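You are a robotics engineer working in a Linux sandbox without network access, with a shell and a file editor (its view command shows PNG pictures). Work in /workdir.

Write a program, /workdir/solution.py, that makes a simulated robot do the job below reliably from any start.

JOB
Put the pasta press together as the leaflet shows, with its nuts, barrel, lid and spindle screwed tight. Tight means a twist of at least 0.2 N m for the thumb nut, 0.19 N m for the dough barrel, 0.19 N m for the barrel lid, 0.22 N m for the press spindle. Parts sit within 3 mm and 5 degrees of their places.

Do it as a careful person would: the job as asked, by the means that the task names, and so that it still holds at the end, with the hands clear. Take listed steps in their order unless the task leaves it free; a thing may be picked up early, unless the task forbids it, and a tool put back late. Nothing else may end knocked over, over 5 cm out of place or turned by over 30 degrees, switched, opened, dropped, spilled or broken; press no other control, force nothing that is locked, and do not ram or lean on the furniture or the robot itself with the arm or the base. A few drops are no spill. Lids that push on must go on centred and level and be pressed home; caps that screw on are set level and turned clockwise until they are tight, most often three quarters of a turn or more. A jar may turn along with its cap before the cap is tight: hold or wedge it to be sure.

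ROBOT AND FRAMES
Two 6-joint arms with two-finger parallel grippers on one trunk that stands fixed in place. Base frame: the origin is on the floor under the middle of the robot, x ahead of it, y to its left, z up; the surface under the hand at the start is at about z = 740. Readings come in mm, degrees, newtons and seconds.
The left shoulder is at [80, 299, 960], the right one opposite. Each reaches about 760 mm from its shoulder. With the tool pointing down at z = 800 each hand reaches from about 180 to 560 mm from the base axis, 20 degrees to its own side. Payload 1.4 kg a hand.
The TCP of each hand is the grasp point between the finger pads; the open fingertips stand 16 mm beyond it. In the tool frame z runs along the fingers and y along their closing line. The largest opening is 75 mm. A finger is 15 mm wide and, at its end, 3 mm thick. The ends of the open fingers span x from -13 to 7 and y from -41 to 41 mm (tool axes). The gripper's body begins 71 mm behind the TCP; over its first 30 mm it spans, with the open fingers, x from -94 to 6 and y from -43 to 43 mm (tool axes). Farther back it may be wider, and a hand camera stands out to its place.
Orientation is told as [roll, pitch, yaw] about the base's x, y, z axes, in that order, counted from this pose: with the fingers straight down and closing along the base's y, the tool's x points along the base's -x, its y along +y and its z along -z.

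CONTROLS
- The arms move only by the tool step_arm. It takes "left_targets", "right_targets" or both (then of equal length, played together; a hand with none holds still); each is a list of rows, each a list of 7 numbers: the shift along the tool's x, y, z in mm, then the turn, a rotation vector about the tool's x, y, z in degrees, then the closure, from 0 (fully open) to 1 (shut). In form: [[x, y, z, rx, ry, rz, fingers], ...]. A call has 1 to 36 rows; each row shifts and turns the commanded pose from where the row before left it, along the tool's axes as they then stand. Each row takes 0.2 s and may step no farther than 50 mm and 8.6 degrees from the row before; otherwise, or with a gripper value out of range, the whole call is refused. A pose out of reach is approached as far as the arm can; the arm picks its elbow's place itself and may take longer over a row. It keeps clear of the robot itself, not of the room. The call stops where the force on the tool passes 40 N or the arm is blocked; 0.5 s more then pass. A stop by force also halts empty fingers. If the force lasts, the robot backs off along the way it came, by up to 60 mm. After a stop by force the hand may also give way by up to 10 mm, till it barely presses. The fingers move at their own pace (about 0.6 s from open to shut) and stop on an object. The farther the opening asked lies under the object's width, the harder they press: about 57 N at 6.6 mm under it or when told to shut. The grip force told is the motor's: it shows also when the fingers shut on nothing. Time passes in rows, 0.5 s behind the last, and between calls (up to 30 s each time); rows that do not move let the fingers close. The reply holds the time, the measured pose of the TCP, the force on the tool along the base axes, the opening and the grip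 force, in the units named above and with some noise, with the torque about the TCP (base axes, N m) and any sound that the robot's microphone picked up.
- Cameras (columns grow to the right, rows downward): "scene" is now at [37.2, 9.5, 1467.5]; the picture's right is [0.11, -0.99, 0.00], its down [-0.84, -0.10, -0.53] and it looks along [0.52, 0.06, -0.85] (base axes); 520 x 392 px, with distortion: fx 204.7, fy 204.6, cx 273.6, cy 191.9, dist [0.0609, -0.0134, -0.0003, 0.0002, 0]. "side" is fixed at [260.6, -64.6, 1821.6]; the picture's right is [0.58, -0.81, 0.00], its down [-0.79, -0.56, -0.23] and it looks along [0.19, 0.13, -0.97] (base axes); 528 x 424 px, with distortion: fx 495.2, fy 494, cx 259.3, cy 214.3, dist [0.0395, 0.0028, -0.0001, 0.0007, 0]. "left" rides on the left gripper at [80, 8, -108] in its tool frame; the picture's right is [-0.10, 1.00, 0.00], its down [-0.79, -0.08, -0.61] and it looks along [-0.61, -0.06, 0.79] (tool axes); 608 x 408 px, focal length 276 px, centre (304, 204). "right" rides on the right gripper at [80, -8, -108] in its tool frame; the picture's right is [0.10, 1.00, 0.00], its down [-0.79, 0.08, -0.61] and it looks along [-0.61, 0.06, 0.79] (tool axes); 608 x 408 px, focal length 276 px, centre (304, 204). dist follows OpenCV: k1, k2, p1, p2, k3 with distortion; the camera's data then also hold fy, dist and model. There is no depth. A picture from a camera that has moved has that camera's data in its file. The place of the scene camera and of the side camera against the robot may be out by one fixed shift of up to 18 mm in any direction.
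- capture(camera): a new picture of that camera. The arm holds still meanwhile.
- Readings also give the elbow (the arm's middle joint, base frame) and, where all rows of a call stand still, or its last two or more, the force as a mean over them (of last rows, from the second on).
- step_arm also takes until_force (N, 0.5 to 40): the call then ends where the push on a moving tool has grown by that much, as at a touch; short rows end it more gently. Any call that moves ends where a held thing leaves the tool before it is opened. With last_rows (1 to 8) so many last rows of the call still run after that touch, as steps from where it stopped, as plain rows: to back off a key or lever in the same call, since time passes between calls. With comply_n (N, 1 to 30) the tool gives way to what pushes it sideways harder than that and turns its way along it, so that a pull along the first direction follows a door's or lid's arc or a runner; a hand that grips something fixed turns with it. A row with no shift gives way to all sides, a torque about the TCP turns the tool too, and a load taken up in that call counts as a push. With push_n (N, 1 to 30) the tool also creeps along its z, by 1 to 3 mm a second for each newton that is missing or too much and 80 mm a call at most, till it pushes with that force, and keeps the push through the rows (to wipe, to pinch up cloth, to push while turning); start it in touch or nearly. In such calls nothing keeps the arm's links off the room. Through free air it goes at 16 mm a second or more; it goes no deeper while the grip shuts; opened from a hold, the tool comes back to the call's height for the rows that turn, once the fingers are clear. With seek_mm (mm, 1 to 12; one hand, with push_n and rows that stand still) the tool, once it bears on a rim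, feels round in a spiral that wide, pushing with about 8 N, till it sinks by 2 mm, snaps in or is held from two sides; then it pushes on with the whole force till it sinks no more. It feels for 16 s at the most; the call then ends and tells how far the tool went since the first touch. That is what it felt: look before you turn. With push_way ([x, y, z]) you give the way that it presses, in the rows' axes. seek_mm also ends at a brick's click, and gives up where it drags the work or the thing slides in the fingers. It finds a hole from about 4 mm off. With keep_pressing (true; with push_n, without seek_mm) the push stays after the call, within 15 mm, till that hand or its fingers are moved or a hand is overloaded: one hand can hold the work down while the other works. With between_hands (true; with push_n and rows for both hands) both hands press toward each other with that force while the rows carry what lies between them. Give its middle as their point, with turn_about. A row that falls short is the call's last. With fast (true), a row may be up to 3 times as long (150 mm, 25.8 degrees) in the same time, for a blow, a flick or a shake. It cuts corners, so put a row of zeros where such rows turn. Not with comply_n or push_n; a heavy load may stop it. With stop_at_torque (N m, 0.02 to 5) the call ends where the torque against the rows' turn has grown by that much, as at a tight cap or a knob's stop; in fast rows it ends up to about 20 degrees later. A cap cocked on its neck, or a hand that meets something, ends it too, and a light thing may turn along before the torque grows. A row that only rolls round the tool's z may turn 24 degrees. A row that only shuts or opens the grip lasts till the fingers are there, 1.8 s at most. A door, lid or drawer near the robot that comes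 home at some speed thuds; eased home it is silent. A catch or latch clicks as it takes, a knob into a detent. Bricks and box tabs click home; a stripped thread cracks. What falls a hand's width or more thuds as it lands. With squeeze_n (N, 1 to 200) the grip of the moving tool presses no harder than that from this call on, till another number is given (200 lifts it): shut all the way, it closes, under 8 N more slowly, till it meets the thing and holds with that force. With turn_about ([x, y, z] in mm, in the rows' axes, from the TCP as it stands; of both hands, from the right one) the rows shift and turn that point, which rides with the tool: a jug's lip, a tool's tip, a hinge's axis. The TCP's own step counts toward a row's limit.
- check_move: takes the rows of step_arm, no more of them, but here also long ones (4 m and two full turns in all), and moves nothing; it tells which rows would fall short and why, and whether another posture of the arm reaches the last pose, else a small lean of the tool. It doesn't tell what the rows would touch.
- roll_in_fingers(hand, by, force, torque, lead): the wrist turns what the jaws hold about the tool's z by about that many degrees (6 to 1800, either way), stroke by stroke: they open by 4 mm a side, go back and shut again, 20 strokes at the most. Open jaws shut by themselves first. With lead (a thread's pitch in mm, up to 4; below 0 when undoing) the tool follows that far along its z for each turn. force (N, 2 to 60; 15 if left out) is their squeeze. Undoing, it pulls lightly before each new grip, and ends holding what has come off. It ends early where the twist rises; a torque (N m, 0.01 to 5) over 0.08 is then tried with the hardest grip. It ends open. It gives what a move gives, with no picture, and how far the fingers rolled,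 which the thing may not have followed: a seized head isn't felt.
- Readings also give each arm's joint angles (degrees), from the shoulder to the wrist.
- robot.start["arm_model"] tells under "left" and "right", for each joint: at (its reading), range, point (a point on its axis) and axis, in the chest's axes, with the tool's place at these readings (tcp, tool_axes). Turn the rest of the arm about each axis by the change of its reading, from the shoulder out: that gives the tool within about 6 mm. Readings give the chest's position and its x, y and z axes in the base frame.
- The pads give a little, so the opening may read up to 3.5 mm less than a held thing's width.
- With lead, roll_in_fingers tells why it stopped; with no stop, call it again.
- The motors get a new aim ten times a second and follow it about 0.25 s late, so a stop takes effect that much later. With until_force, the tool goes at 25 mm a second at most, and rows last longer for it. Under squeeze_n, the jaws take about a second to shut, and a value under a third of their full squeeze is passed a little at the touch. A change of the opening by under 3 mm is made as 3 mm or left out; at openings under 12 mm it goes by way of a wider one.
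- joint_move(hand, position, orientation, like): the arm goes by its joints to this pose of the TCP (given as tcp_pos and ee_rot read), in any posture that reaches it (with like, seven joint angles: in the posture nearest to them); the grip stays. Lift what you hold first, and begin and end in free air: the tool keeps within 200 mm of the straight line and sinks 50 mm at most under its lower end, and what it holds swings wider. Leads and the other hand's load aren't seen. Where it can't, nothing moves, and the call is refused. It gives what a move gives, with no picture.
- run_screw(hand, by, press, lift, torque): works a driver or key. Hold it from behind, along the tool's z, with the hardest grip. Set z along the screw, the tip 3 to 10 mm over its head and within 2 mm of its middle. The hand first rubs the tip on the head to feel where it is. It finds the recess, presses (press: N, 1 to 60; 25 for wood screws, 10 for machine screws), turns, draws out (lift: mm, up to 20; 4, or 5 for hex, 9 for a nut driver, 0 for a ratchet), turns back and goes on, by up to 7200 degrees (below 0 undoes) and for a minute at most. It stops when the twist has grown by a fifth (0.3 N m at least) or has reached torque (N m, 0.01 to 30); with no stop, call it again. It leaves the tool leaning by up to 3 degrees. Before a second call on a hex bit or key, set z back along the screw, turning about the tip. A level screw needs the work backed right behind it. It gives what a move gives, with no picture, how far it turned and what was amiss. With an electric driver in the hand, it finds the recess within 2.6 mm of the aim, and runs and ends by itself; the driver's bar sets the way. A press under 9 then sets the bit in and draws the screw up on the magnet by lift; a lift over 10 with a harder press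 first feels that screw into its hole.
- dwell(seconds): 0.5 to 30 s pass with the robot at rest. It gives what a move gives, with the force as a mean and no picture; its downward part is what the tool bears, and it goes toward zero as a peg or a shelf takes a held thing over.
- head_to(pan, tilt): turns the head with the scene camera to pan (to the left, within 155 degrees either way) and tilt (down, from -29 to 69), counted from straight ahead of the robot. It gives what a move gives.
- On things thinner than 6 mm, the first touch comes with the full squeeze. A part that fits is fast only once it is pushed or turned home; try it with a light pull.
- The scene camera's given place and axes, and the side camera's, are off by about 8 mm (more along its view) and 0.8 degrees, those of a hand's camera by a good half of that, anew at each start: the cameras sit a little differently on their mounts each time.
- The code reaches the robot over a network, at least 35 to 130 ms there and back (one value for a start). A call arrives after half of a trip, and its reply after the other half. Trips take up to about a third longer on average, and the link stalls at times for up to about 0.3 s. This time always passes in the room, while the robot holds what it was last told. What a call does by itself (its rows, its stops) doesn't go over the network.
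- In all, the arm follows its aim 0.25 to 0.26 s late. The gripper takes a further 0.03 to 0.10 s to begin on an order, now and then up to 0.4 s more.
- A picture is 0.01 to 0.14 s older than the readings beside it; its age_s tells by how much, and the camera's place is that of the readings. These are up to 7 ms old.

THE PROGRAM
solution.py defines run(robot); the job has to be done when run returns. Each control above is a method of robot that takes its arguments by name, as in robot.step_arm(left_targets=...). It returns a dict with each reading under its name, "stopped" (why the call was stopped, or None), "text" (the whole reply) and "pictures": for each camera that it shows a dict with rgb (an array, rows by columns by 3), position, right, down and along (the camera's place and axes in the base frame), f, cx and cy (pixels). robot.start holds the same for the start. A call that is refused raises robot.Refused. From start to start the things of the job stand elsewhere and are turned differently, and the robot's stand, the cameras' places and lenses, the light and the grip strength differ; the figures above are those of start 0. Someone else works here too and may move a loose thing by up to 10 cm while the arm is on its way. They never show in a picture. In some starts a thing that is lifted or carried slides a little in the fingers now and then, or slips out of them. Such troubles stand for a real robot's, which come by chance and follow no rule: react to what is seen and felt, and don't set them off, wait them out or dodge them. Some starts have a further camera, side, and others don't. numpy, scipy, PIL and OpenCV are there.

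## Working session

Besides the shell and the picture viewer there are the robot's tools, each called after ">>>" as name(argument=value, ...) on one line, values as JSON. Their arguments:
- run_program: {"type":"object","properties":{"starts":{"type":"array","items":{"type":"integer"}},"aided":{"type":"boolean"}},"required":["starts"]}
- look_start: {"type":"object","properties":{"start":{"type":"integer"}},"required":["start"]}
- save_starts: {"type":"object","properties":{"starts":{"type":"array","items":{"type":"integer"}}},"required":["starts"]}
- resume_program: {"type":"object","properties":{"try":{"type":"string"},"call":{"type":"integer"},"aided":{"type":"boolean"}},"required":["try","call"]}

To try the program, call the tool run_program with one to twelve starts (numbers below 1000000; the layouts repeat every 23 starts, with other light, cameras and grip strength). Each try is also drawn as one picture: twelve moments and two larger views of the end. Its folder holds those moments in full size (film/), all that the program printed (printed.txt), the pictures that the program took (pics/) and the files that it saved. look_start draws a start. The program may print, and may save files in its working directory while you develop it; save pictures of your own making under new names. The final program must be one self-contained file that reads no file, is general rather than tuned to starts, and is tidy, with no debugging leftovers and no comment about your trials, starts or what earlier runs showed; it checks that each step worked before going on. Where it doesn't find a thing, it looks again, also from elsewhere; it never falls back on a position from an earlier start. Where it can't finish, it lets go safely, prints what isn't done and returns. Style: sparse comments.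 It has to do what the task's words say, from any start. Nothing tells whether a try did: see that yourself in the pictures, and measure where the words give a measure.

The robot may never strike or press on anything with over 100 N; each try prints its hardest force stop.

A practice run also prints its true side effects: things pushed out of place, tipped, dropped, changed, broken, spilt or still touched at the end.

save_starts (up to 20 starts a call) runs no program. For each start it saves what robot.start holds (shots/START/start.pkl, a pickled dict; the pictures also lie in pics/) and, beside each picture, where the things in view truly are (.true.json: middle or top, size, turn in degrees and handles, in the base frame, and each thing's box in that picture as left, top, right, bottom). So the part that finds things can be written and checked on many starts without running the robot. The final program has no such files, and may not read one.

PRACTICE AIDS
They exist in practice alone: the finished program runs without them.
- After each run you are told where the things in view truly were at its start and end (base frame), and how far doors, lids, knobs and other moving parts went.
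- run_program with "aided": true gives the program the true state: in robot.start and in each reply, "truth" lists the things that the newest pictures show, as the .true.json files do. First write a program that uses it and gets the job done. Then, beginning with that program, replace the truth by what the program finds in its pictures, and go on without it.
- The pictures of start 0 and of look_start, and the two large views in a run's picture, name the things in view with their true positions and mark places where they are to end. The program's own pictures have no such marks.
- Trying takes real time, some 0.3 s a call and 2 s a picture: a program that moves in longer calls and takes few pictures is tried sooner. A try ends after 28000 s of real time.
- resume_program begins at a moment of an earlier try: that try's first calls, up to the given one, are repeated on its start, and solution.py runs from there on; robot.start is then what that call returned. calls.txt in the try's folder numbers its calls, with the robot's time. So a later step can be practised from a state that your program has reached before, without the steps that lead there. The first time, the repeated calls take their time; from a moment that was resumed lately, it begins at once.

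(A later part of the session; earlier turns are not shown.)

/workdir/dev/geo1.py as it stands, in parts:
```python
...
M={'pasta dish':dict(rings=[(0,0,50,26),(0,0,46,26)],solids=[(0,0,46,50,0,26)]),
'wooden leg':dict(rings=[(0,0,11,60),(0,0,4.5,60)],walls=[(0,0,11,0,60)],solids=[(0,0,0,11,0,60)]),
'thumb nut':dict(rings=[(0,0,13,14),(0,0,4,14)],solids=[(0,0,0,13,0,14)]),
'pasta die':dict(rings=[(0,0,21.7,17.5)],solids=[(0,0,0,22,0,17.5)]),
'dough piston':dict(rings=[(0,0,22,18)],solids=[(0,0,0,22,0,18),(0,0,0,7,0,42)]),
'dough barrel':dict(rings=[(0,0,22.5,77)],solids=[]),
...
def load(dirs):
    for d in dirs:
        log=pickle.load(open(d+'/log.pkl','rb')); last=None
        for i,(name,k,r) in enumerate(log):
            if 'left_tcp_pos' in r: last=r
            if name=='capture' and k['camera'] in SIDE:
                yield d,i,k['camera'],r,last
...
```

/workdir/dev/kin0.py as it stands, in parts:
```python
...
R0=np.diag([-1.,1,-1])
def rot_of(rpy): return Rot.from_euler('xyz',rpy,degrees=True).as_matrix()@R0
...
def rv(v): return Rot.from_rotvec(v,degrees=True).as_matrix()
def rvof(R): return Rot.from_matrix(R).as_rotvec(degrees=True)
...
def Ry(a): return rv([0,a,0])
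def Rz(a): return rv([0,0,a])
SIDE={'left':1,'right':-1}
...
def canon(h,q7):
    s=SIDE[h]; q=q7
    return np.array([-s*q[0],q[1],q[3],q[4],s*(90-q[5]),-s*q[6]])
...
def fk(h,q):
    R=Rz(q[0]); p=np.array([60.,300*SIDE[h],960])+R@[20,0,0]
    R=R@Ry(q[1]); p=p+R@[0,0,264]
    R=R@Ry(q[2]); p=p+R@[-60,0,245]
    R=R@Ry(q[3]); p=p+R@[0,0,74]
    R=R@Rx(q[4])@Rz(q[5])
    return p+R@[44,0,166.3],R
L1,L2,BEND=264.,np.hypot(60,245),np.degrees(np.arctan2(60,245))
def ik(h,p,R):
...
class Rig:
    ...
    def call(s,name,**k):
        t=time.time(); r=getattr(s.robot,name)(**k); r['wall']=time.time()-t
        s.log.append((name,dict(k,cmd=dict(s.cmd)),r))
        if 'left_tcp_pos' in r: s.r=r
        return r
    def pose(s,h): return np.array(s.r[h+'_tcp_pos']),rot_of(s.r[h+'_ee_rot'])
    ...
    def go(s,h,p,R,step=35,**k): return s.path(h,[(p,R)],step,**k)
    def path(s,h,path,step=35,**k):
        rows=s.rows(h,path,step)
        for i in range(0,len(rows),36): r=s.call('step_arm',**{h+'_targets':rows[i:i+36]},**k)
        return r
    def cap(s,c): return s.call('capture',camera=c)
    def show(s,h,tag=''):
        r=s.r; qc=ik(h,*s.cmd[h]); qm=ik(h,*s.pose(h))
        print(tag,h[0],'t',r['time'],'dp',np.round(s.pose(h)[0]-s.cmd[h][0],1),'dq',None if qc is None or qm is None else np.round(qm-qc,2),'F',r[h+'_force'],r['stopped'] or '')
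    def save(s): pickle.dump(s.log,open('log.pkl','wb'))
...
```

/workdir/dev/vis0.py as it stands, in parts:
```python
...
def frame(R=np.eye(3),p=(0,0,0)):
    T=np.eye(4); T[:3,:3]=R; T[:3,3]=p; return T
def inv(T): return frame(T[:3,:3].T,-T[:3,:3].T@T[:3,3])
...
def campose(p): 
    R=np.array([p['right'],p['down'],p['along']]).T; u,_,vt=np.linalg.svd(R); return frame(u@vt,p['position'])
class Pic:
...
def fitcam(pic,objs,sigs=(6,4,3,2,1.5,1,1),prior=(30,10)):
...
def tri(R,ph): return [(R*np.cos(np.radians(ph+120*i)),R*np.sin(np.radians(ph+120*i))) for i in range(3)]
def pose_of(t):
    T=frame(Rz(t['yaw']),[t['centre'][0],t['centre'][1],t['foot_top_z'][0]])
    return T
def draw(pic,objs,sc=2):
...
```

View /tmp/a.png

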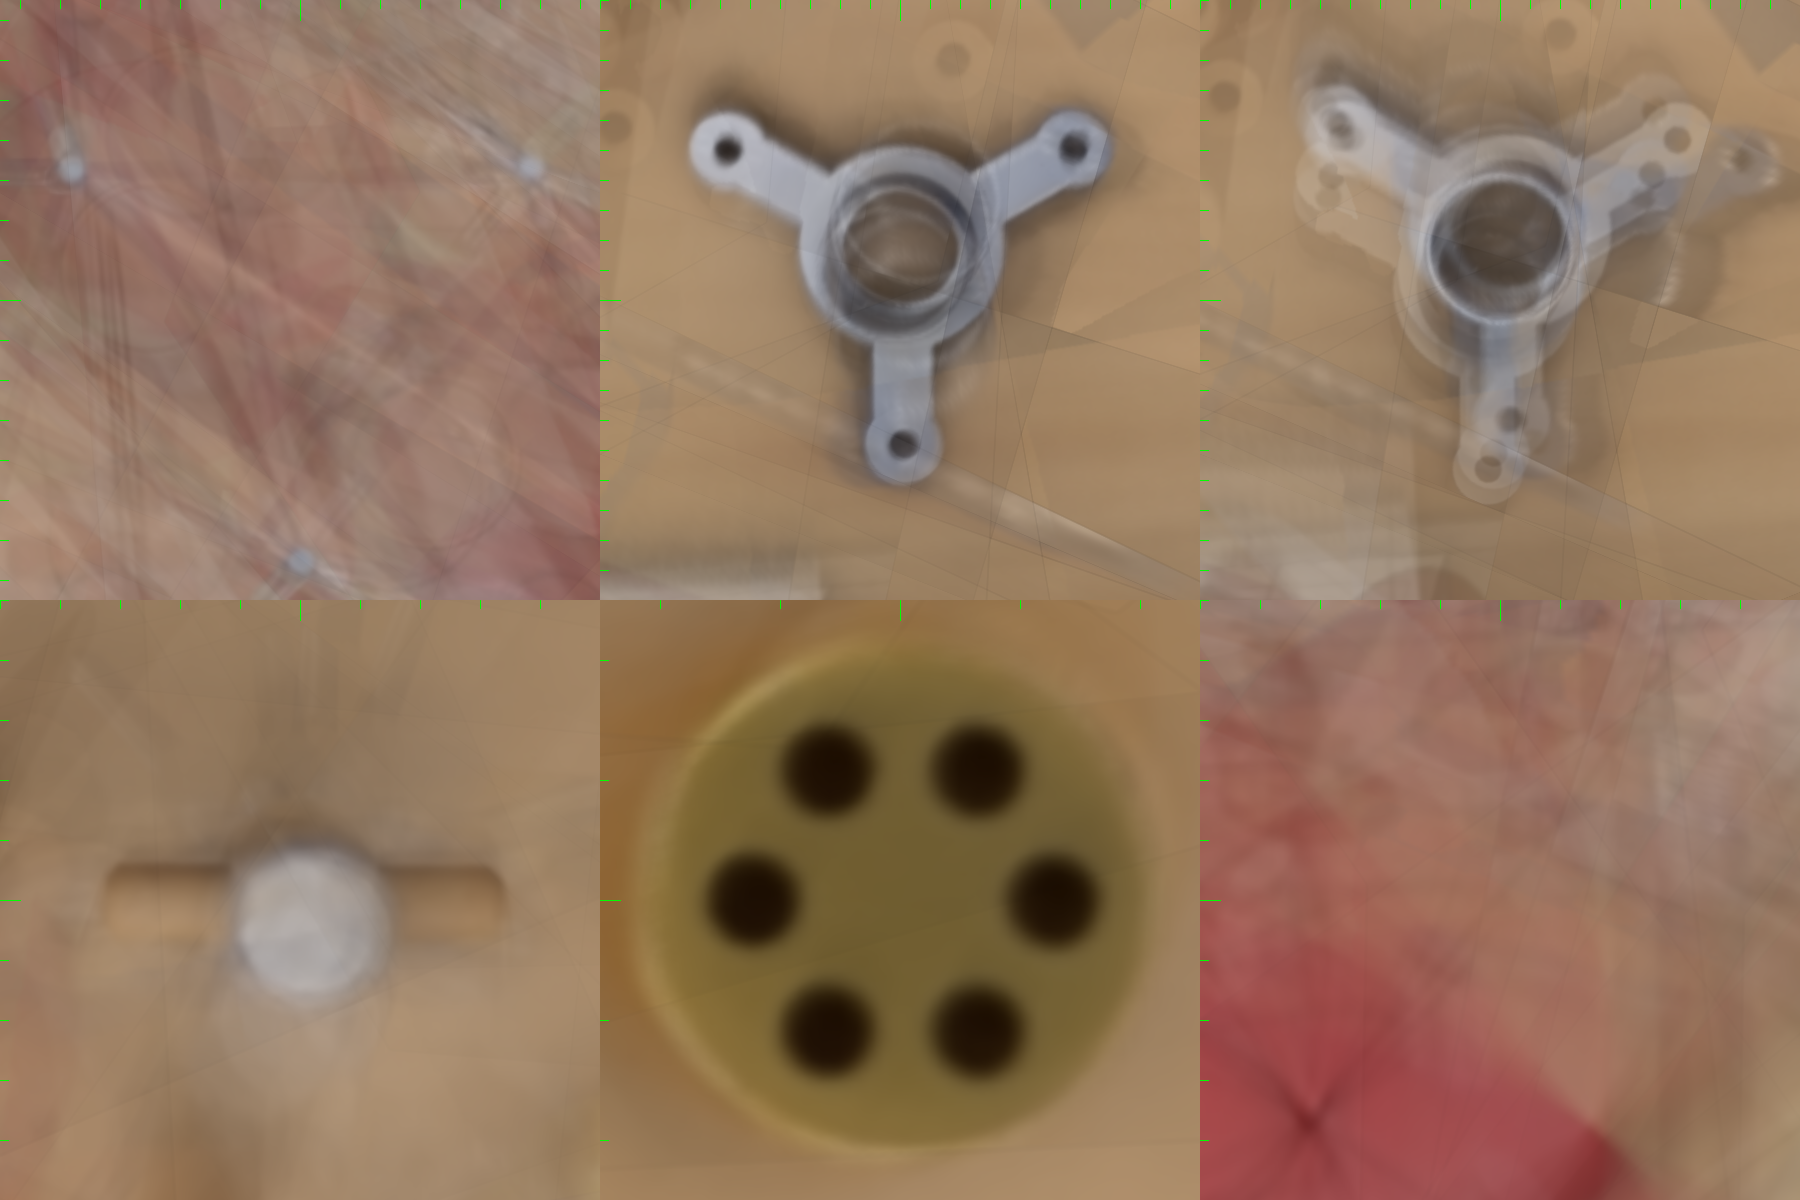

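```bash
cd /workdir/dev; cat > geo4.py <<'E'
from geo1 import *
import glob
rods=tri(66,90)
M.update({'pasta dish':dict(rings=[(0,0,49.8,26),(0,0,46.2,26),(0,0,46.2,6)],solids=[(0,0,46.2,49.8,16,26),(0,0,0,46.2,6,9),(0,0,44,47,6,16)]),
'wooden leg':dict(rings=[(0,0,10.9,60),(0,0,4.5,60),(0,0,10.9,0)],walls=[(0,0,10.9,0,60)],solids=[(0,0,0,10.9,0,60)]),
'thumb nut':dict(rings=[(0,0,13.3,14),(0,0,4,14),(0,0,13.3,0)],solids=[(0,0,0,13.3,0,14)]),
'pasta die':dict(rings=[(0,0,21.5,17.5),(0,0,21.5,0)]+[(12.6*np.cos(a),12.6*np.sin(a),3.8,18) for a in np.arange(6)*np.pi/3],solids=[(0,0,0,21.5,0,17.5)]),
'dough piston':dict(rings=[(0,0,21.8,19.3),(0,0,22,0),(0,0,6.5,41)],walls=[(0,0,7,20,40)],solids=[(0,0,0,21.8,0,19.3),(0,0,0,6.5,0,41)]),
'dough barrel':dict(rings=[(0,0,22.6,77),(0,0,28.8,68)],solids=[(0,0,22.6,25.5,0,77),(0,0,22.6,28.8,0,68)]),
'barrel lid':dict(rings=[(0,0,29,16),(0,0,29,0),(0,0,5.2,21)],solids=[(0,0,0,29,0,16),(0,0,0,12,0,21)]),
'spindle holder':dict(rings=[(0,0,5.7,30),(0,0,27.6,28.5)],solids=[(0,0,0,27.6,0,28.5)]),
'press spindle':dict(rings=[(0,0,11.8,55)],solids=[]),
'three-armed plate':dict(rings=[(x,y-17.5,r,6) for x,y in rods for r in (5,12.5)],solids=[(0,-17.5,0,25,0,18)]),
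'pasta press base':dict(rings=[(0,0,81.6,11.2),(0,0,81.7,1)]+[(x,y,3.5,95) for x,y in rods],walls=[(x,y,4,14,93) for x,y in rods],solids=[(0,0,0,81.6,1,11.2)]+[(x,y,0,3.5,0,95) for x,y in rods])})
if __name__=='__main__':
    out=pickle.load(open('/tmp/poses.pkl','rb')); ims=[]
    for o in out:
        pic=Pic(o['pic']); pic.T=o['T']; objs=[(M[t['name']],pose_of(t)) for t in o['truth'] if t['name'] in M]
        r=fitcam(pic,objs,(2,1.5,1,1)); o.update(T=pic.T,q=r[0],n=r[1],sd=r[2])
        if o['d'].endswith('006_start13') and o['i'] in (2,33): ims.append(draw(pic,objs,1.5))
    pickle.dump(out,open('/tmp/poses2.pkl','wb')); cv2.imwrite('/tmp/a.png',np.hstack(ims))
    print(len(out),np.percentile([o['q'] for o in out],[10,25,50,75,90]))
    for o in out:
      if o['d'].endswith('005_start0') or o['d'].endswith('006_start0'):
        h=o['h']; l=o['last']; Tt=frame(rot_of(l[h+'_ee_rot']),l[h+'_tcp_pos']); T0=campose(o['pic'])
        true=o['T']@inv(T0)@Tt; E=inv(Tt)@true
        print(h[0],canon(h,l[h+'_joint angles']).round(),'w',(true[:3,3]-Tt[:3,3]).round(1),'tool',E[:3,3].round(1),rvof(E[:3,:3]).round(1),round(o['q'],2),o['sd'][:3].max().round(1))
E
python3 geo4.py | sort -s -k1,1
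```

```text
138 [0.7  0.79 0.84 0.89 0.94]
l [-31.  17.  99.  63.   0.  -1.] w [-2.4 -7.3 -2.7] tool [-1.4 -7.5  2.7] [ 0.6 -1.9  1.8] 0.89 0.4
l [-14.  15.  92.  75.   0. -83.] w [-0.7 -5.7 -1.6] tool [ 5.6 -1.5  1.6] [1.9 0.3 2.6] 0.97 0.5
l [-12.  33.  76.  53.   0.  -2.] w [-2.5 -6.3 -0.8] tool [ 1.5 -6.6  0.4] [ 0.6 -1.7  2. ] 0.91 0.4
l [ 9. 28. 90. 44. -0.  7.] w [-0.2 -2.8 -2. ] tool [ 0.8 -2.9  1.7] [ 0.7 -1.9  2.1] 0.92 0.4
l [-12.   6. 102.  71.  -0.   1.] w [-0.3 -5.6 -2.8] tool [-1.  -5.6  2.8] [ 0.8 -2.4  2. ] 0.95 0.4
l [ 12.  -2. 118.  46.   1. -43.] w [ 0.7 -2.   0.6] tool [ 1.1 -1.9 -0.5] [ 1.6 -0.8  2.4] 0.95 0.7
l [  6.   8. 102.  68.   1.  -1.] w [ 0.2 -4.  -2.6] tool [ 0.3 -4.   2.7] [ 1.  -2.5  1.7] 0.92 0.5
l [ 10.   8. 111.  61.   1. -61.] w [ 9.6 -7.4  5.6] tool [  4.1 -11.5  -5.5] [-0.8  0.7  1.3] 0.76 1.0
l [-13.   2. 111.  68.   1.  -2.] w [-0.4 -6.5 -3.1] tool [-1.  -6.4  3.2] [ 1.  -2.4  1.7] 0.95 0.4
l [  2. -27. 142.  28.   7. -80.] w [-2.  -2.8  3.5] tool [ 3.1 -1.  -3.6] [1.7 0.2 2.9] 0.95 0.6
l [-24.  -5. 112.  52.   1.  -2.] w [-2.  -6.8  0.2] tool [-0.7 -7.   0.3] [ 0.8 -2.   1.7] 0.88 0.5
l [ -1.  -4. 111.  72.   0. -55.] w [ 0.1 -4.8 -1.3] tool [ 3.8 -2.9  1.3] [ 2.2 -0.8  2.6] 0.95 0.6
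l [-5. 46. 56. 61.  0. -2.] w [-2.1 -1.9 -0.5] tool [ 2.1 -2.  -0.1] [ 0.6 -1.5  1.8] 0.95 0.7
l [-32.  18.  90.  53.   0.  17.] w [-3.5 -7.9 -2.5] tool [-3.  -8.   2.8] [-0.  -1.8  1.8] 0.88 0.5
l [-30.  55.  44.  71.  -0.  -1.] w [-2.7 -5.2 -3.7] tool [ 0.5 -5.8  3.7] [ 0.4 -1.5  1.8] 0.86 0.3
l [-30.  24. 107.  12.  -0.  -1.] w [-1.3 -5.6  0.3] tool [-1.4 -5.6  0.7] [ 0.2 -1.4  2. ] 0.85 0.2
l [-12.  55.  64.  61.  -1.  -1.] w [-1.7 -4.9 -3.9] tool [ 0.7 -5.2  3.8] [ 0.5 -1.6  2.2] 0.9 0.3
l [-12.  22. 123.  -1.  -1.  -1.] w [-1.7 -2.9  1. ] tool [ 0.3 -3.2 -1.4] [ 0.4 -1.2  2.4] 0.86 0.2
l [-18.  62.  50.  31.  -1.  -0.] w [-4.3 -0.2  0.4] tool [ 3.  -1.5 -2.8] [ 0.2 -2.   1.3] 0.65 0.3
l [ 12.  33. 107.  41.  -1.  -0.] w [-0.1 -2.2 -3. ] tool [ 0.5 -2.2  3. ] [ 0.9 -1.7  2.1] 0.9 0.3
l [ 12.   2. 150.  -7.  -1.  -0.] w [-0.5 -2.7  1.9] tool [-0.2 -2.5 -2.2] [ 0.6 -1.3  2. ] 0.88 0.3
l [-13.  51.  71.  21.  -0.  -0.] w [-2.7 -2.1 -0.7] tool [ 2.1 -2.6 -0.8] [ 0.3 -1.3  2.1] 0.78 0.4
l [-19.  18. 114.  49.  -0.   0.] w [-1.6 -5.3 -3.1] tool [-0.3 -5.6  3. ] [ 0.6 -1.8  1.9] 0.9 0.2
l [-19. -14. 157.   2.   0.   0.] w [-1.6 -5.4  1. ] tool [-0.8 -5.6 -0.6] [ 0.4 -1.5  2.3] 0.8 0.2
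l [15. 67. 44. 71. -1. -0.] w [12.8 -1.5 -0.3] tool [-12.   -4.9  -0.2] [-2.1 17.6  1.4] 0.57 2.4
l [ 15.  28. 113.   3.  -1.  -0.] w [-0.2 -2.9  0.4] tool [ 0.5 -2.7 -0.9] [ 0.5 -1.8  2.3] 0.97 1.0
r [44. 18. 95. 68. -1.  1.] w [-0.8 11.7  0.3] tool [-7.3  9.1 -0.3] [ 1.6 -3.2  3. ] 0.88 0.5
r [42. 24. 82. 74. -1.  1.] w [-0.2 12.9  0.2] tool [-8.3  9.9 -0. ] [ 1.6 -3.2  3.1] 0.89 0.4
r [32. 21. 93. 69. -1.  6.] w [ 0.9 11.5  0.1] tool [-5.8 10.  -0.3] [ 1.5 -3.1  2.5] 0.89 0.4
r [-4. 21. 85. 56.  0.  1.] w [-1.6  7.1 20.4] tool [ -4.1   7.  -20.1] [ 2.2 -2.9 -2.4] 0.32 1.4
r [21. 37. 73. 69. -0. 38.] w [7.1 5.3 0.5] tool [-5.3  7.  -0.3] [-0.3 -3.6  2.8] 0.81 0.4
r [31. 36. 70. 76. -1.  2.] w [ 1.9 11.3 -1.1] tool [-7.2  8.9  1. ] [ 1.8 -3.5  3.4] 0.87 0.3
r [  5.  29.  77.  57.   1. -75.] w [-5.   7.9  4. ] tool [-7.2  4.9 -5.3] [ 3.1 -0.4  3.2] 0.86 0.7
r [43. 39. 62. 78.  0. -3.] w [-1.4 12.6  0. ] tool [-8.1  9.8  0.1] [ 2.  -3.4  2.5] 0.87 0.4
r [ 19.  32.  86.  45.   1. -84.] w [-8.7  6.4  3.6] tool [-8.3  5.7 -5.4] [3.1 0.  3.3] 0.79 0.5
r [ 30.   5. 110.  28.   0.  -2.] w [-1.9  8.5 12.1] tool [-9.7  8.  -8. ] [ 1.8 -2.7  2.7] 0.86 0.6
r [ 36.  16. 102.  61.   1. -60.] w [-5.9  8.5  2.2] tool [-9.1  4.9 -2.3] [ 4.  -0.7  3.4] 0.85 0.5
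r [ 20.   5. 102.  52.  -1.  51.] w [8.  2.2 8.7] tool [-7.2  8.2 -5.1] [-1.  -3.2  2.6] 0.82 0.8
r [12. 72. 35. 55. -0. -1.] w [ 2.3  2.5 16.7] tool [ -7.9   1.9 -15. ] [ 1.7 -4.3  2.3] 0.44 0.5
r [12. 47. 79. 17. -0. -1.] w [-0.4  6.7  9.3] tool [-6.5  6.6 -6.8] [ 0.8 -3.2  3. ] 0.81 0.6
r [36. 49. 67. 64. -1. -0.] w [-0.8 10.9 -0.2] tool [-5.8  9.2  0.3] [ 1.8 -2.8  2.9] 0.83 0.2
r [ 36.  19. 125.  -1.  -1.  -0.] w [-3.5  8.2 10.6] tool [-7.9  8.7 -7.3] [ 1.4 -2.5  2.8] 0.74 0.2
r [28. 44. 79. 58. -0. -0.] w [ 0.2 10.4  0.5] tool [-5.1  9.1 -0.5] [ 1.7 -2.9  2.6] 0.81 0.2
r [ 28.  15. 133.  -4.  -0.   0.] w [-2.8  8.4 10.1] tool [-7.1  8.8 -7.2] [ 1.2 -2.5  2.6] 0.78 0.2
r [42. 39. 96. 45. -0. -0.] w [-0.9 10.6 -0.3] tool [-6.6  8.4  0.2] [ 2.1 -2.5  3. ] 0.77 0.3
r [ 42.   7. 143.  -6.  -1.   0.] w [-4.5  7.9  9.3] tool [-7.   9.  -6.3] [ 1.7 -2.5  2.6] 0.74 0.2
```

View /tmp/a.png

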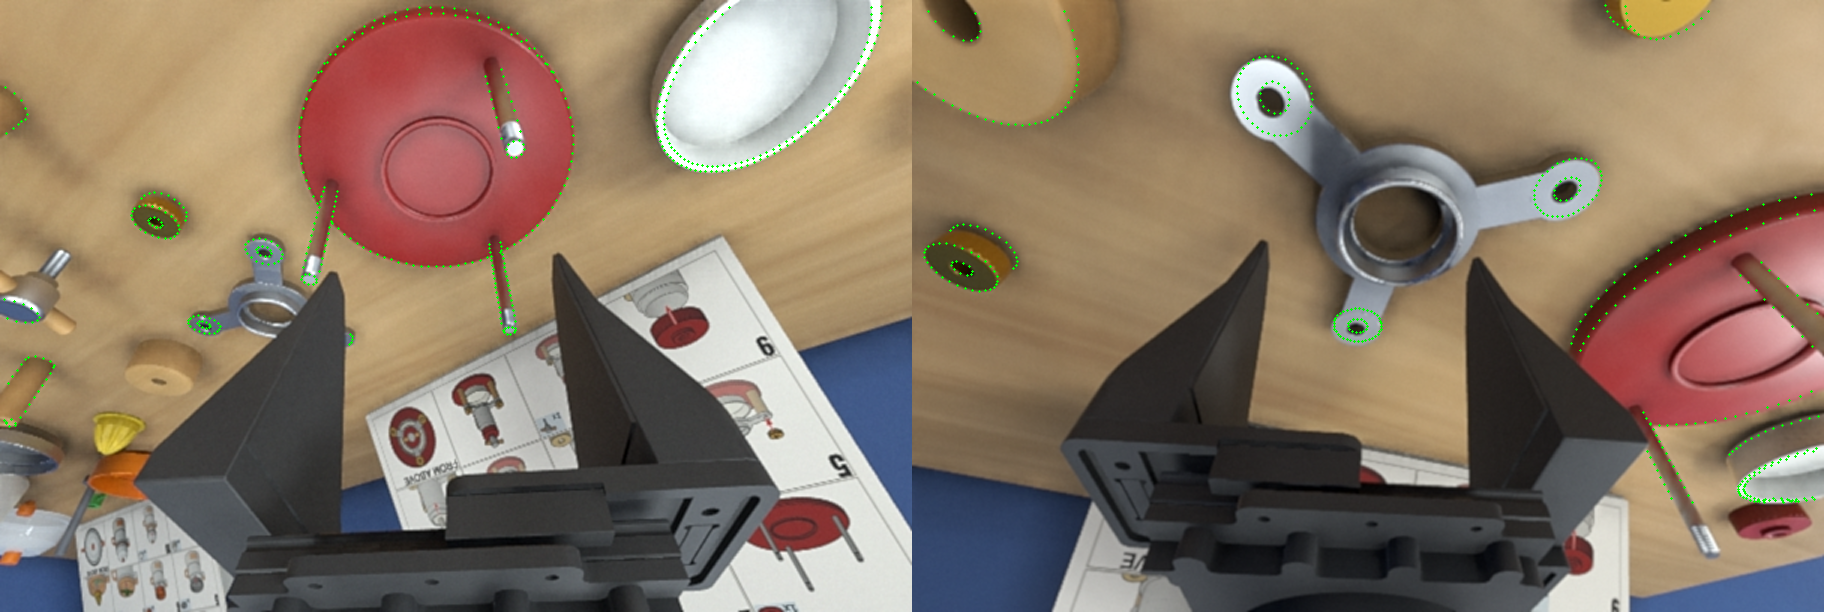

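```bash
cd /workdir/dev; cat > cal1.py <<'E'
from geo1 import *
from scipy.optimize import least_squares
out=[o for o in pickle.load(open('/tmp/poses2.pkl','rb')) if o['q']>.78 and o['sd'][:3].max()<.8]
logs={}
groups={}
for o in out:
    h=o['h']; l=o['last']; Tt=frame(rot_of(l[h+'_ee_rot']),l[h+'_tcp_pos']); T0=campose(o['pic'])
    o['mount']=inv(Tt)@T0; o['qq']=ik(h,Tt[:3,3],Tt[:3,:3])
    if o['d'] not in logs: logs[o['d']]=pickle.load(open(o['d']+'/log.pkl','rb'))
    c=logs[o['d']][o['i']][1]['cmd'][h]; o['lag']=o['qq']-ik(h,*c)
    groups.setdefault((o['d'].split('start')[1],h),[]).append(o)
MOUNT={}
for h in SIDE:
    ms=np.array([o['mount'] for o in out if o['h']==h]); MOUNT[h]=frame(Rot.from_matrix(ms[:,:3,:3]).mean().as_matrix(),ms[:,:3,3].mean(0)); print(h,MOUNT[h].round(4).tolist(),ms.std(0)[:3,3])
def grav(q):
    s=np.sin(np.radians([q[1],q[1]+q[2]-BEND,q[1]+q[2]+q[3]]))
    t4=0.12*s[2]*.9; t3=t4+.252*s[1]*1.6; t2=t3+.264*s[0]*3
    return np.array([0,t2,t3,t4,0,0])
def model(h,o,x,use):
    q=o['qq']+x[:6]
    if 'g' in use: q=q+grav(q)*np.r_[0,x[12:15],0,0]
    if 'b' in use: q=q+x[15:21]*np.clip(o['lag']/np.array([.4,1,1,1,.6,1]),-1,1)
    p,R=fk(h,q)
    if 't' in use: p=rv(x[24:27])@(p-[60,300*SIDE[h],960])+[60,300*SIDE[h],960]+x[21:24]; R=rv(x[24:27])@R
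    return frame(R,p)@MOUNT[h]@frame(rv(x[9:12]),x[6:9])
for use in ('','g','gb','gbt'):
  print('==',use)
  for (s,h),os_ in groups.items():
    if len(os_)<9: continue
    def res(x,pr=True):
        r=[]
        for o in os_:
            E=inv(model(h,o,x,use))@o['T']; r.append(np.r_[(E@[0,0,200,1])[:3]-[0,0,200],rvof(E[:3,:3])*4])
        return np.r_[np.ravel(r),x*.03,x[9:12]*.5] if pr else np.array(r)
    x=least_squares(res,np.zeros(27),loss='soft_l1').x; r=res(x,False)
    print(s,h[0],len(os_),'rms',np.sqrt((r**2).mean(0))/[1,1,1,4,4,4],'dq',x[:6].round(1),'m',x[6:12].round(1),*(['g',x[12:15]] if 'g' in use else []),*(['b',x[15:21]] if 'b' in use else []),*(['t',x[21:]] if 't' in use else []))
E
python3 cal1.py
```

```text
left [[-0.0995, -0.7848, -0.6117, 78.829], [0.995, -0.079, -0.0606, 7.7495], [-0.0008, -0.6147, 0.7887, -107.7173], [0.0, 0.0, 0.0, 1.0]] [0.88 0.91 0.74]
right [[0.097, -0.7865, -0.61, 79.8761], [0.9953, 0.077, 0.0591, -7.6952], [0.0005, -0.6128, 0.7902, -107.2004], [0.0, 0.0, 0.0, 1.0]] [0.49 0.99 0.45]
== 
0 l 21 rms [1.76 2.24 1.39 0.22 0.25 0.19] dq [-0.  -0.7  0.7 -1.6  0.9  2. ] m [-3.  -3.9 -0.7 -0.2  0.1  0.1]
0 r 14 rms [2.04 2.74 0.87 0.19 0.25 0.23] dq [ 0.8 -1.3  3.1 -4.2  1.3  3.8] m [ 4.9  5.5 -3.  -0.7 -0.5 -0.4]
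14 l 9 rms [5.4  3.43 2.94 0.29 0.24 0.7 ] dq [ 0.1  3.1 -1.6  2.4 -1.2 -1.9] m [ 5.   5.9  2.9  0.6 -0.8 -0.7]
14 r 10 rms [1.87 1.5  0.76 0.25 0.49 0.53] dq [ 1.1  0.7  0.3 -1.   2.8 -1.6] m [-4.1  1.6  3.   0.1  0.1  0.1]
5 l 9 rms [2.59 1.76 1.07 0.2  0.19 0.24] dq [-0.5  1.  -0.2  0.5 -1.9  1.4] m [ 9.   6.8 -6.2  1.  -2.  -1.5]
5 r 13 rms [1.52 1.63 1.01 0.17 0.22 0.23] dq [ 0.8 -0.8  1.6 -2.1  1.8  3.5] m [-4.8  1.9  1.  -0.2  0.4  0.4]
13 l 10 rms [1.51 2.17 1.84 0.36 0.18 0.28] dq [-0.4 -1.   1.5 -2.6 -1.1  2. ] m [ 2.1 -1.9 -3.3  0.6  0.1  0.1]
== g
0 l 21 rms [1.43 0.94 1.32 0.22 0.19 0.18] dq [ 0.1 -2.3  0.8 -1.6  1.2  2.1] m [-3.7 -3.6  2.2 -0.1  0.3  0.3] g [1.42 1.19 3.38]
0 r 14 rms [1.87 1.06 0.68 0.38 0.22 0.21] dq [ 0.7 -3.2  4.9 -3.8  1.2  3.6] m [ 5.4  4.5  0.7 -0.5 -0.6 -0.5] g [ 1.63 -4.39  5.99]
14 l 9 rms [5.79 2.44 2.64 0.48 0.17 0.64] dq [ 0.5  4.8 -3.4  4.6 -0.8 -1.5] m [ 3.4 -1.5  7.6  0.1 -0.5 -0.4] g [-1.85 -1.39 23.54]
14 r 10 rms [1.8  1.44 0.86 0.22 0.49 0.52] dq [ 1.1  0.7 -0.2 -0.7  2.8 -1.5] m [-3.9  0.6  4.4  0.1  0.1  0.1] g [-0.15  0.34  4.84]
5 l 9 rms [2.65 1.18 1.05 0.14 0.19 0.25] dq [-0.5  0.5 -7.7  1.2 -1.5  1.4] m [ 9.4  5.  -2.4  1.2 -1.6 -1.3] g [-0.1  16.82 -4.34]
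5 r 13 rms [1.5  0.73 0.64 0.23 0.19 0.26] dq [ 0.8 -1.9  3.3 -1.7  1.7  3.5] m [-5.   0.2  3.2 -0.1  0.4  0.4] g [ 1.26 -4.88 10.72]
13 l 10 rms [1.48 0.66 1.93 0.37 0.17 0.28] dq [-0.4 -3.5  3.  -2.2 -1.3  2. ] m [ 1.9 -4.2  1.   0.5 -0.  -0. ] g [ 1.94 -3.11  9.52]
== gb
0 l 21 rms [1.27 0.84 1.31 0.23 0.16 0.17] dq [ 0.1 -2.4  0.9 -1.7  1.1  2.1] m [-3.6 -3.4  2.3 -0.1  0.3  0.3] g [1.55 0.93 4.51] b [ 0.07  0.04 -0.03 -0.06  0.17  0.01]
0 r 14 rms [1.81 1.18 0.83 0.36 0.17 0.17] dq [ 0.7 -3.2  5.6 -3.9  1.3  3.6] m [ 5.6  4.4  0.2 -0.5 -0.6 -0.5] g [ 1.66 -6.22  9.81] b [ 0.11  0.06  0.07 -0.01  0.16  0.02]
14 l 9 rms [5.87 1.78 2.25 0.31 0.19 0.27] dq [ 0.7  5.7 -8.4  5.  -0.4 -0.9] m [ 1.9 -1.4  7.2 -0.3 -0.2 -0.2] g [-3.06 10.77 -3.95] b [ 0.23  0.11  0.06  0.61 -0.01  0.38]
14 r 10 rms [0.87 0.76 0.73 0.06 0.08 0.28] dq [ 1.1 -0.3 -1.2 -0.4  2.6 -1.5] m [-3.7 -0.5  7.2  0.4 -0.   0. ] g [0.5  2.92 2.98] b [ 0.18  0.08 -0.    0.29  0.18  0.54]
5 l 9 rms [2.54 0.92 1.15 0.1  0.18 0.23] dq [-0.3  1.  -8.3  1.5 -0.8  1.7] m [ 8.5  3.  -2.5  1.4 -1.1 -0.9] g [-0.47 16.75 -5.18] b [ 0.14  0.   -0.05  0.11 -0.06  0.03]
5 r 13 rms [1.47 0.93 0.47 0.19 0.11 0.21] dq [ 0.8 -1.8  3.5 -1.9  1.7  3.5] m [-4.7  0.4  2.5 -0.   0.4  0.4] g [ 1.1  -5.23 10.41] b [ 0.08  0.07  0.07  0.03  0.15 -0.14]
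13 l 10 rms [1.36 0.94 1.79 0.29 0.15 0.3 ] dq [-0.4 -4.1  3.5  5.2 -1.1  2. ] m [ 0.8 -4.7 -0.7  0.6 -0.1 -0.1] g [ 2.15 -6.43 11.5 ] b [ 0.12 -0.87 -0.41 -7.34  0.19 -0.1 ]
== gbt
0 l 21 rms [0.59 0.44 0.64 0.11 0.09 0.13] dq [ 0.2 -0.2 -0.9 -1.4  1.1  2.3] m [-2.9 -2.5  2.2  0.   0.1  0.1] g [0.67 1.49 2.73] b [0.12 0.07 0.01 0.01 0.13 0.02] t [-7.04 -1.17 -1.32  0.06 -0.62  0.19]
0 r 14 rms [0.67 0.49 0.35 0.14 0.15 0.12] dq [ 0.4  0.5 -0.6 -3.1  1.1  3.6] m [ 3.6  4.8  1.9 -0.4 -0.4 -0.3] g [0.4  1.49 3.5 ] b [ 0.17  0.02  0.03  0.06  0.13 -0.02] t [-10.97  -4.43   1.67  -0.02  -0.56   0.35]
14 l 9 rms [0.49 0.45 0.55 0.22 0.12 0.12] dq [-0.2  0.2  0.6  4.7 -0.3 -2. ] m [ 0.5  0.6  2.4 -0.3  0.   0. ] g [ 0.23 -0.39  4.61] b [0.23 0.15 0.06 0.34 0.22 0.43] t [22.08  2.25 -7.71 -0.18 -0.73 -0.23]
14 r 10 rms [0.33 0.46 0.2  0.08 0.08 0.17] dq [ 0.2 -1.  -1.1  0.4  2.2 -2.2] m [-3.5 -2.2  9.2  0.3  0.   0. ] g [1.17 3.57 4.01] b [0.18 0.1  0.02 0.3  0.12 0.51] t [ 1.35  5.83 -2.84  0.11 -0.95  0.2 ]
5 l 9 rms [0.32 0.23 0.44 0.06 0.12 0.17] dq [-0.1  0.7  1.1  1.8  0.1  1.8] m [ 4.8  0.5 -7.4  0.4 -0.4 -0.4] g [ 0.18 -2.72 12.23] b [0.17 0.06 0.01 0.03 0.17 0.06] t [11.7   0.53 -1.54  0.1  -0.79 -0.09]
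5 r 13 rms [0.6  0.57 0.3  0.17 0.09 0.11] dq [ 0.4 -0.3  0.6 -2.3  1.6  3.5] m [-5.2  0.4  2.3 -0.1  0.4  0.4] g [ 0.3  -0.2   4.86] b [ 0.2   0.08  0.07  0.05  0.14 -0.16] t [-5.35 -1.51  4.11 -0.28  0.26  0.36]
13 l 10 rms [0.69 0.47 0.5  0.24 0.11 0.12] dq [-0.2 -0.3  0.9 -0.3 -0.9  2.1] m [ 6.7 -4.3  1.9  0.3  0.  -0. ] g [0.71 0.13 8.82] b [ 0.19  0.03 -0.09 -2.33  0.19 -0.06] t [-6.75 -4.7   5.2   0.   -0.83 -0.17]
```

```bash
cd /workdir/dev; cat > k1.py <<'E'
from vis0 import *
def jac(h,q):
    p,R=fk(h,q); J=np.zeros((6,6))
    for i in range(6):
        d=np.zeros(6); d[i]=.01; p2,R2=fk(h,q+d); J[:3,i]=(p2-p)/1000/np.radians(.01); J[3:,i]=rvof(R2@R.T)/.01
    return J
for s in (0,5,14):
  log=pickle.load(open(f'/workdir/runs/005_start{s}/log.pkl','rb'))
  for h in SIDE:
    L=[];T=[];Q=[]
    for n,k,r in log:
        if n=='step_arm' and h+'_targets' in k:
            q=ik(h,r[h+'_tcp_pos'],rot_of(r[h+'_ee_rot'])); c=ik(h,*k['cmd'][h])
            L.append(q-c); T.append(jac(h,q).T@np.r_[r[h+'_force'],r[h+'_moment']]); Q.append(q)
    L=np.array(L);T=np.array(T)
    f=[np.polyfit(L[:,i],T[:,i],1) for i in range(6)]
    print(s,h,len(L),'k Nm/deg',np.array([x[0] for x in f]).round(3).tolist(),'off',np.array([x[1] for x in f]),'res deg',np.array([np.std(T[:,i]-np.polyval(f[i],L[:,i]))/f[i][0] for i in range(6)]))
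E
python3 k1.py
```

```text
0 left 76 k Nm/deg [0.581, -0.417, 1.937, -0.454, 0.088, 0.059] off [ 0.07  0.38 -0.27 -0.09 -0.06  0.  ] res deg [ 0.38 -1.88  0.52 -3.25  2.1   1.92]
0 right 16 k Nm/deg [0.389, -0.547, 1.887, -0.48, 0.114, 0.037] off [ 0.05  0.59  0.56  0.57  0.02 -0.09] res deg [ 0.92 -1.25  0.81 -3.85  1.07  5.67]
5 left 76 k Nm/deg [0.595, -0.363, 1.896, -0.721, 0.005, 0.058] off [ 0.02  0.26 -0.48 -0.17 -0.05 -0.02] res deg [ 0.36 -2.14  0.43 -1.78 36.53  1.7 ]
5 right 16 k Nm/deg [0.887, -0.624, 2.391, -0.687, 0.171, 0.03] off [-0.02  0.54 -0.44  0.55  0.   -0.08] res deg [ 0.26 -1.12  0.36 -2.49  0.78  6.65]
14 left 76 k Nm/deg [0.541, -0.345, 1.718, -0.57, 0.014, 0.063] off [ 0.05  0.31 -0.79 -0.17  0.02 -0.  ] res deg [ 0.36 -2.25  0.5  -2.45 11.81  1.73]
14 right 16 k Nm/deg [0.552, -0.456, 2.027, -0.823, 0.198, 0.038] off [ 0.08  0.52 -0.01  0.48 -0.01 -0.09] res deg [ 0.39 -1.22  0.33 -1.74  0.81  5.48]
```

```bash
cd /workdir/dev; cat > k2.py <<'E'
from vis0 import *
from scipy.optimize import least_squares
def jac(h,q):
    p,R=fk(h,q); J=np.zeros((6,6))
    for i in range(6):
        d=np.zeros(6); d[i]=.01; p2,R2=fk(h,q+d); J[:3,i]=(p2-p)/1000/np.radians(.01); J[3:,i]=rvof(R2@R.T)/.01
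    return J
D=[]
for s in (0,5,14):
  log=pickle.load(open(f'/workdir/runs/005_start{s}/log.pkl','rb'))
  for h in SIDE:
    for n,k,r in log:
        if n=='step_arm' and h+'_targets' in k:
            q=ik(h,r[h+'_tcp_pos'],rot_of(r[h+'_ee_rot'])); c=ik(h,*k['cmd'][h])
            D.append((q-c,jac(h,q),np.r_[r[h+'_force'],r[h+'_moment']]))
L=np.array([d[0] for d in D]);J=np.array([d[1] for d in D]);W=np.array([d[2] for d in D])
def pred(x):
    tau=L*x[:6]
    return np.linalg.solve(J@J.transpose(0,2,1)+np.diag(np.repeat(x[6:8]**2,3)),(J@tau[...,None]))[...,0]
sc=np.repeat([.4,.02],3)
r=least_squares(lambda x:((pred(x)-W)/sc).ravel(),[1.4,1.4,1.4,.17,.17,.17,.01,.1]); print(r.x.round(3).tolist(),(pred(r.x)-W).std(0),W.std(0))
for i in range(0,len(D),25): print(L[i],W[i],pred(r.x)[i])
E
python3 k2.py
```

```text
[0.424, 0.665, 3.908, 0.368, 0.716, 0.373, -0.219, 2.572] [3.33 1.37 1.32 0.04 0.08 0.05] [6.72 2.54 2.47 0.08 0.1  0.06]
[ 0.37 -0.77  0.92  1.18 -0.8   1.27] [-7.4   2.6  -2.5   0.16  0.08 -0.08] [-5.14  2.42 -1.32  0.04 -0.03 -0.06]
[-0.66  1.91 -1.02  1.05 -0.77 -0.86] [ 8.6  -3.6   2.    0.13  0.14  0.05] [ 5.11 -1.42  0.8   0.1   0.09 -0.  ]
[ 0.2   0.51 -1.14  1.32 -0.65  0.6 ] [ 5.4  -1.7   2.5   0.07  0.13 -0.04] [ 5.26 -0.82  2.92  0.07  0.05 -0.05]
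[ 0.32 -0.4  -0.42 -0.71 -0.03 -0.19] [-5.7  -4.4  -4.6   0.04 -0.14  0.07] [ 1.77  1.32  1.9   0.01 -0.03  0.02]
[-0.56 -1.4   1.43 -0.64 -0.79 -0.76] [-9.2   1.5  -2.3   0.07 -0.07  0.09] [-7.1   1.93 -2.42  0.05 -0.1   0.02]
[ 0.44  0.77  0.32  0.43 -0.77  0.94] [ 2.9   0.2   0.3   0.11  0.02 -0.1 ] [-1.4   1.32 -1.58  0.05  0.01 -0.05]
[-0.53  2.13 -1.38  1.45 -0.01 -1.45] [ 9.   -4.4  -0.7   0.05  0.11  0.08] [ 6.3  -3.29  0.85  0.07  0.14  0.06]
[-0.46  2.06  0.98 -1.04 -0.13  0.81] [ 1.1  -0.5  -4.2   0.04 -0.11 -0.05] [-3.22 -2.08 -4.89 -0.01  0.04 -0.05]
[ 0.    1.6  -0.92  0.21  0.95  0.6 ] [ 8.6  -1.8   1.   -0.09  0.04 -0.06] [ 4.76 -1.82  0.63 -0.06  0.09 -0.02]
[ 0.34  1.06  1.68 -1.75  0.98  0.95] [-1.5   1.6  -5.1  -0.14 -0.09 -0.09] [-7.2   1.82 -6.23 -0.11 -0.01  0.  ]
[-0.76  1.38 -0.89  1.73 -1.14  1.12] [ 6.8   0.5   2.8   0.08  0.17 -0.03] [ 3.57  0.96  1.9   0.09  0.15 -0.09]
[ 0.66 -0.83  0.76 -1.16 -1.2   1.66] [-5.4   4.5  -3.5   0.06 -0.14 -0.08] [-2.18  3.11 -2.5   0.03 -0.1  -0.08]
```

```bash
cd /workdir/dev; cat >> k2.py <<'E'
print()
for nm,sl in (('F',slice(0,3)),('M',slice(3,6))):
  for mode in ('pinv','full'):
    Pm=np.linalg.pinv(J[:,sl]).transpose(0,2,1) if mode=='pinv' else np.linalg.inv(J).transpose(0,2,1)[:,sl]
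    A=(Pm*L[:,None,:]).reshape(-1,6); b=W[:,sl].ravel()
    x=np.linalg.lstsq(A,b,rcond=None)[0]; print(nm,mode,x.round(3).tolist(),(A@x-b).reshape(-1,3).std(0))
for lam in (0.05,.1,.2,.3,.5,1):
    S=np.repeat([1,lam],3)
    Pm=np.linalg.inv(J).transpose(0,2,1)
    for d in (.03,.1,.2):
        Js=J*S[:,None]; Pm=S[:,None]*np.linalg.solve(Js@Js.transpose(0,2,1)+d*d*np.eye(6),Js)
        A=(Pm*L[:,None,:]/sc[:,None]).reshape(-1,6); b=(W/sc).ravel(); x=np.linalg.lstsq(A,b,rcond=None)[0]
        print(lam,d,x,((A@x-b).reshape(-1,6)*sc).std(0))
E
python3 k2.py | tail -23
```

```text
F pinv [0.776, 0.431, 2.995, 0.1, -0.006, -0.206] [3.21 1.3  1.41]
F full [0.61, 0.754, 0.535, 0.117, 0.345, 0.07] [2.13 0.92 1.06]
M pinv [-0.062, 0.002, 0.028, 0.257, 0.096, 0.085] [0.03 0.03 0.04]
M full [-0.091, -0.001, -0.005, 0.061, 0.105, 0.043] [0.04 0.04 0.04]
0.05 0.03 [-0.03  0.05  0.24  0.03  0.15  0.06] [5.97 2.28 2.07 0.06 0.12 0.04]
0.05 0.1 [ 0.29  0.34  2.3  -0.05  0.49  0.23] [3.52 1.41 1.31 0.06 0.12 0.05]
0.05 0.2 [0.81 0.72 3.82 0.27 0.98 0.73] [3.31 1.39 1.39 0.05 0.08 0.04]
0.1 0.03 [-0.03  0.03  0.09  0.05  0.12  0.05] [6.28 2.38 2.16 0.05 0.09 0.04]
0.1 0.1 [-0.01  0.06  0.96 -0.09  0.22  0.1 ] [4.92 1.92 1.7  0.06 0.15 0.05]
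0.1 0.2 [0.21 0.45 3.46 0.19 0.51 0.25] [3.4  1.41 1.18 0.05 0.09 0.05]
0.2 0.03 [-0.04  0.02  0.06  0.04  0.11  0.04] [6.35 2.4  2.18 0.05 0.09 0.04]
0.2 0.1 [-0.05  0.02  0.33  0.02  0.14  0.06] [5.92 2.27 1.98 0.06 0.12 0.04]
0.2 0.2 [-0.08  0.03  2.62 -0.01  0.21  0.11] [3.93 1.63 1.21 0.06 0.12 0.06]
0.3 0.03 [-0.04  0.02  0.05  0.04  0.11  0.04] [6.36 2.41 2.19 0.05 0.08 0.04]
0.3 0.1 [-0.05  0.02  0.22  0.03  0.12  0.05] [6.1  2.33 2.06 0.05 0.11 0.04]
0.3 0.2 [-0.11 -0.03  2.11 -0.03  0.15  0.08] [4.33 1.77 1.25 0.06 0.13 0.06]
0.5 0.03 [-0.04  0.02  0.05  0.04  0.1   0.04] [6.37 2.41 2.19 0.05 0.08 0.04]
0.5 0.1 [-0.05  0.02  0.17  0.04  0.11  0.05] [6.19 2.36 2.09 0.05 0.1  0.04]
0.5 0.2 [-0.11 -0.05  1.67 -0.03  0.12  0.06] [4.7  1.89 1.33 0.06 0.14 0.06]
1 0.03 [-0.04  0.02  0.05  0.04  0.1   0.04] [6.37 2.41 2.2  0.05 0.08 0.04]
1 0.1 [-0.05  0.02  0.15  0.04  0.1   0.05] [6.23 2.37 2.11 0.05 0.1  0.04]
1 0.2 [-0.11 -0.04  1.44 -0.02  0.1   0.06] [4.93 1.97 1.41 0.06 0.14 0.06]
```

```bash
cd /workdir; cat > dev/exp/e4.py <<'E'
import sys
DEL=np.array([.45,1.4,1.25,1.5,.85,1.6]); BIAS=np.array([0,.35,0,.15,0,0])
def jrows(g,h,cs,**k): return g.path(h,[fk(h,c) for c in cs],step=50,**k)
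def meas(g,h): return ik(h,*g.pose(h))
def err(g,h,qt): return g.pose(h)[0]-fk(h,qt)[0]
def ffmove(g,h,qt,n=4):
    q0=meas(g,h); s=np.sign(qt-q0)*(abs(qt-q0)>.08)
    jrows(g,h,[q0+(qt-q0)*t+s*DEL-BIAS for t in np.linspace(0,1,n+1)[1:]]); return s
def run(robot):
    sys.stdout=open('out.txt','w')
    g=Rig(robot); rng=np.random.default_rng(3)
    for h in SIDE:
        s_=SIDE[h]; az=-s_*48
        g.go(h,[320,s_*40,930],Rz(az)@R0)
        for trial in range(8 if h=='left' else 4):
            qt=ik(h,np.array([320,s_*20,890])+rng.uniform(-25,25,3),Rz(az+rng.uniform(-60,60))@R0)
            m='ABCD'[trial%4]; s=ffmove(g,h,qt); E=[err(g,h,qt)]; Q=[meas(g,h)-qt]
            off=np.zeros(6)
            for it in range(4):
                q=meas(g,h); c=ik(h,*g.cmd[h]); e=qt-q
                if m=='A':
                    s2=np.sign(e)*(abs(e)>.06); c2=np.where(s2==0,c,np.where(s2==s,c+e,qt+s2*DEL-BIAS)); s=np.where(s2==0,s,s2); jrows(g,h,[c2])
                elif m=='B':
                    s=np.where(s==0,1,s); c2=c+e; jrows(g,h,[c2-s*(2*DEL+.8),c2-s*(2*DEL+.8),c2-s*.6,c2-s*.2,c2])
                elif m=='C':
                    if it: off+=e
                    c2=qt-BIAS+off; jrows(g,h,[c2+DEL*a*np.array([1,1,-1,1,1,1]) for a in (1.6,-1.45,1.3,-1.15,1,-.85,.7,0)])
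                else:
                    p,R=fk(h,q); J=np.array([(fk(h,q+np.eye(6)[i]*.1)[0]-p)*10 for i in (3,4)]).T
                    d=np.linalg.lstsq(J[:2],(fk(h,qt)[0]-p)[:2],rcond=None)[0]; e=np.r_[0,0,0,d,0]
                    s2=np.sign(e)*(abs(e)>.04); c2=np.where(s2==0,c,np.where(s2==s,c+e,q+e+s2*DEL*.85-BIAS)); s=np.where(s2==0,s,s2); c2[[0,1,2,5]]=(q-BIAS)[[0,1,2,5]]; jrows(g,h,[c2])
                E.append(err(g,h,qt)); Q.append(meas(g,h)-qt)
            print(h[0],m,' '.join(str(e.round(1)) for e in E)); print('      ',' '.join(str(e.round(1)) for e in Q[:3]))
        g.go(h,[300,s_*400,950],R0)
    # touch the table
    h='left'; T=robot.start['truth']
    spot=max(([x,y] for x in range(280,420,10) for y in range(100,380,10)),key=lambda c:min(np.hypot(t['centre'][0]-c[0],t['centre'][1]-c[1])-t['size'][0]/2 for t in T))
    g.g[h]=.9; g.go(h,[*spot,900],R0); g.go(h,[*spot,785],R0); g.show(h,'above')
    def probe():
        p,R=g.pose(h); before=p.copy()
        g.call('step_arm',**{h+'_targets':[[0,0,-10,0,0,0,.9]]*3}); g.cmd[h]=(p-R[:,2]*30,R); g.show(h,'  up30 from measured')
        q=ik(h,*g.cmd[h]); jrows(g,h,[q+DEL*a*np.array([1,1,-1,1,1,1]) for a in (1.6,-1.45,1.3,-1.15,1,-.85,.7,0)]); g.show(h,'  dithered')
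        q=meas(g,h); g.cmd[h]=fk(h,q-BIAS); g.go(h,[*spot,785],R0); g.show(h,'above')
    for i in range(12):
        g.go(h,[*spot,780-5*i],R0); g.show(h,f'plain {780-5*i}')
    g.go(h,[*spot,785],R0); g.show(h,'above')
    r=g.go(h,[*spot,725],R0,step=3,until_force=6); g.show(h,'until6'); print(r['text'].split('time')[0],g.pose(h)[0]); probe()
    r=g.call('step_arm',**{h+'_targets':[[0,0,0,0,0,0,.9]]*15},push_n=8); g.show(h,'push8'); print(r['text'].split('time')[0],g.pose(h)[0]); probe()
    g.g[h]=0; g.go(h,[*spot,900],R0)
    # lift the base by a rod
    b=[t for t in T if 'base' in t['name']][0]; c=np.array(b['centre'][:2])
    rods=[c+66*np.array([np.cos(a),np.sin(a)]) for a in np.radians(b['yaw']+90+120*np.arange(3))]
    rod=min(rods,key=lambda r:np.hypot(*(r-[60,300]))); az=np.degrees(np.arctan2(rod[1]-300,rod[0]-60)); R=Rz(az)@Ry(-20)@R0
    g.g[h]=.4; g.go(h,[*rod,880]-R[:,2]*0,R); ffmove(g,h,ik(h,[*rod,860],R)); ffmove(g,h,ik(h,[*rod,815],R)); g.show(h,'at rod'); g.cap(h)
    def tb(): print('   base',[t for t in g.cap(h)['truth'] if 'base' in t['name']], g.r[h+'_finger_gap'],g.r[h+'_gripper_force'],g.pose(h)[0])
    g.g[h]=1; g.go(h,*g.cmd[h]); g.go(h,*g.cmd[h]); g.show(h,'grip'); tb()
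    for i in range(4):
        g.go(h,g.cmd[h][0]+[0,0,15],g.cmd[h][1]); g.call('dwell',seconds=1); g.show(h,'lift'); tb()
    g.go(h,g.cmd[h][0]+[-20,0,-60],g.cmd[h][1],step=10); g.show(h,'down'); tb()
    g.go(h,g.cmd[h][0]+[-70,0,0],g.cmd[h][1],step=10); g.show(h,'drag'); tb()
    g.g[h]=.4; g.go(h,*g.cmd[h]); g.go(h,g.cmd[h][0]+[-30,20,100],g.cmd[h][1]); tb()
    g.save(); sys.stdout.flush()
E
cat dev/kin0.py dev/exp/e4.py > solution.py
```

```text
(no output)
```

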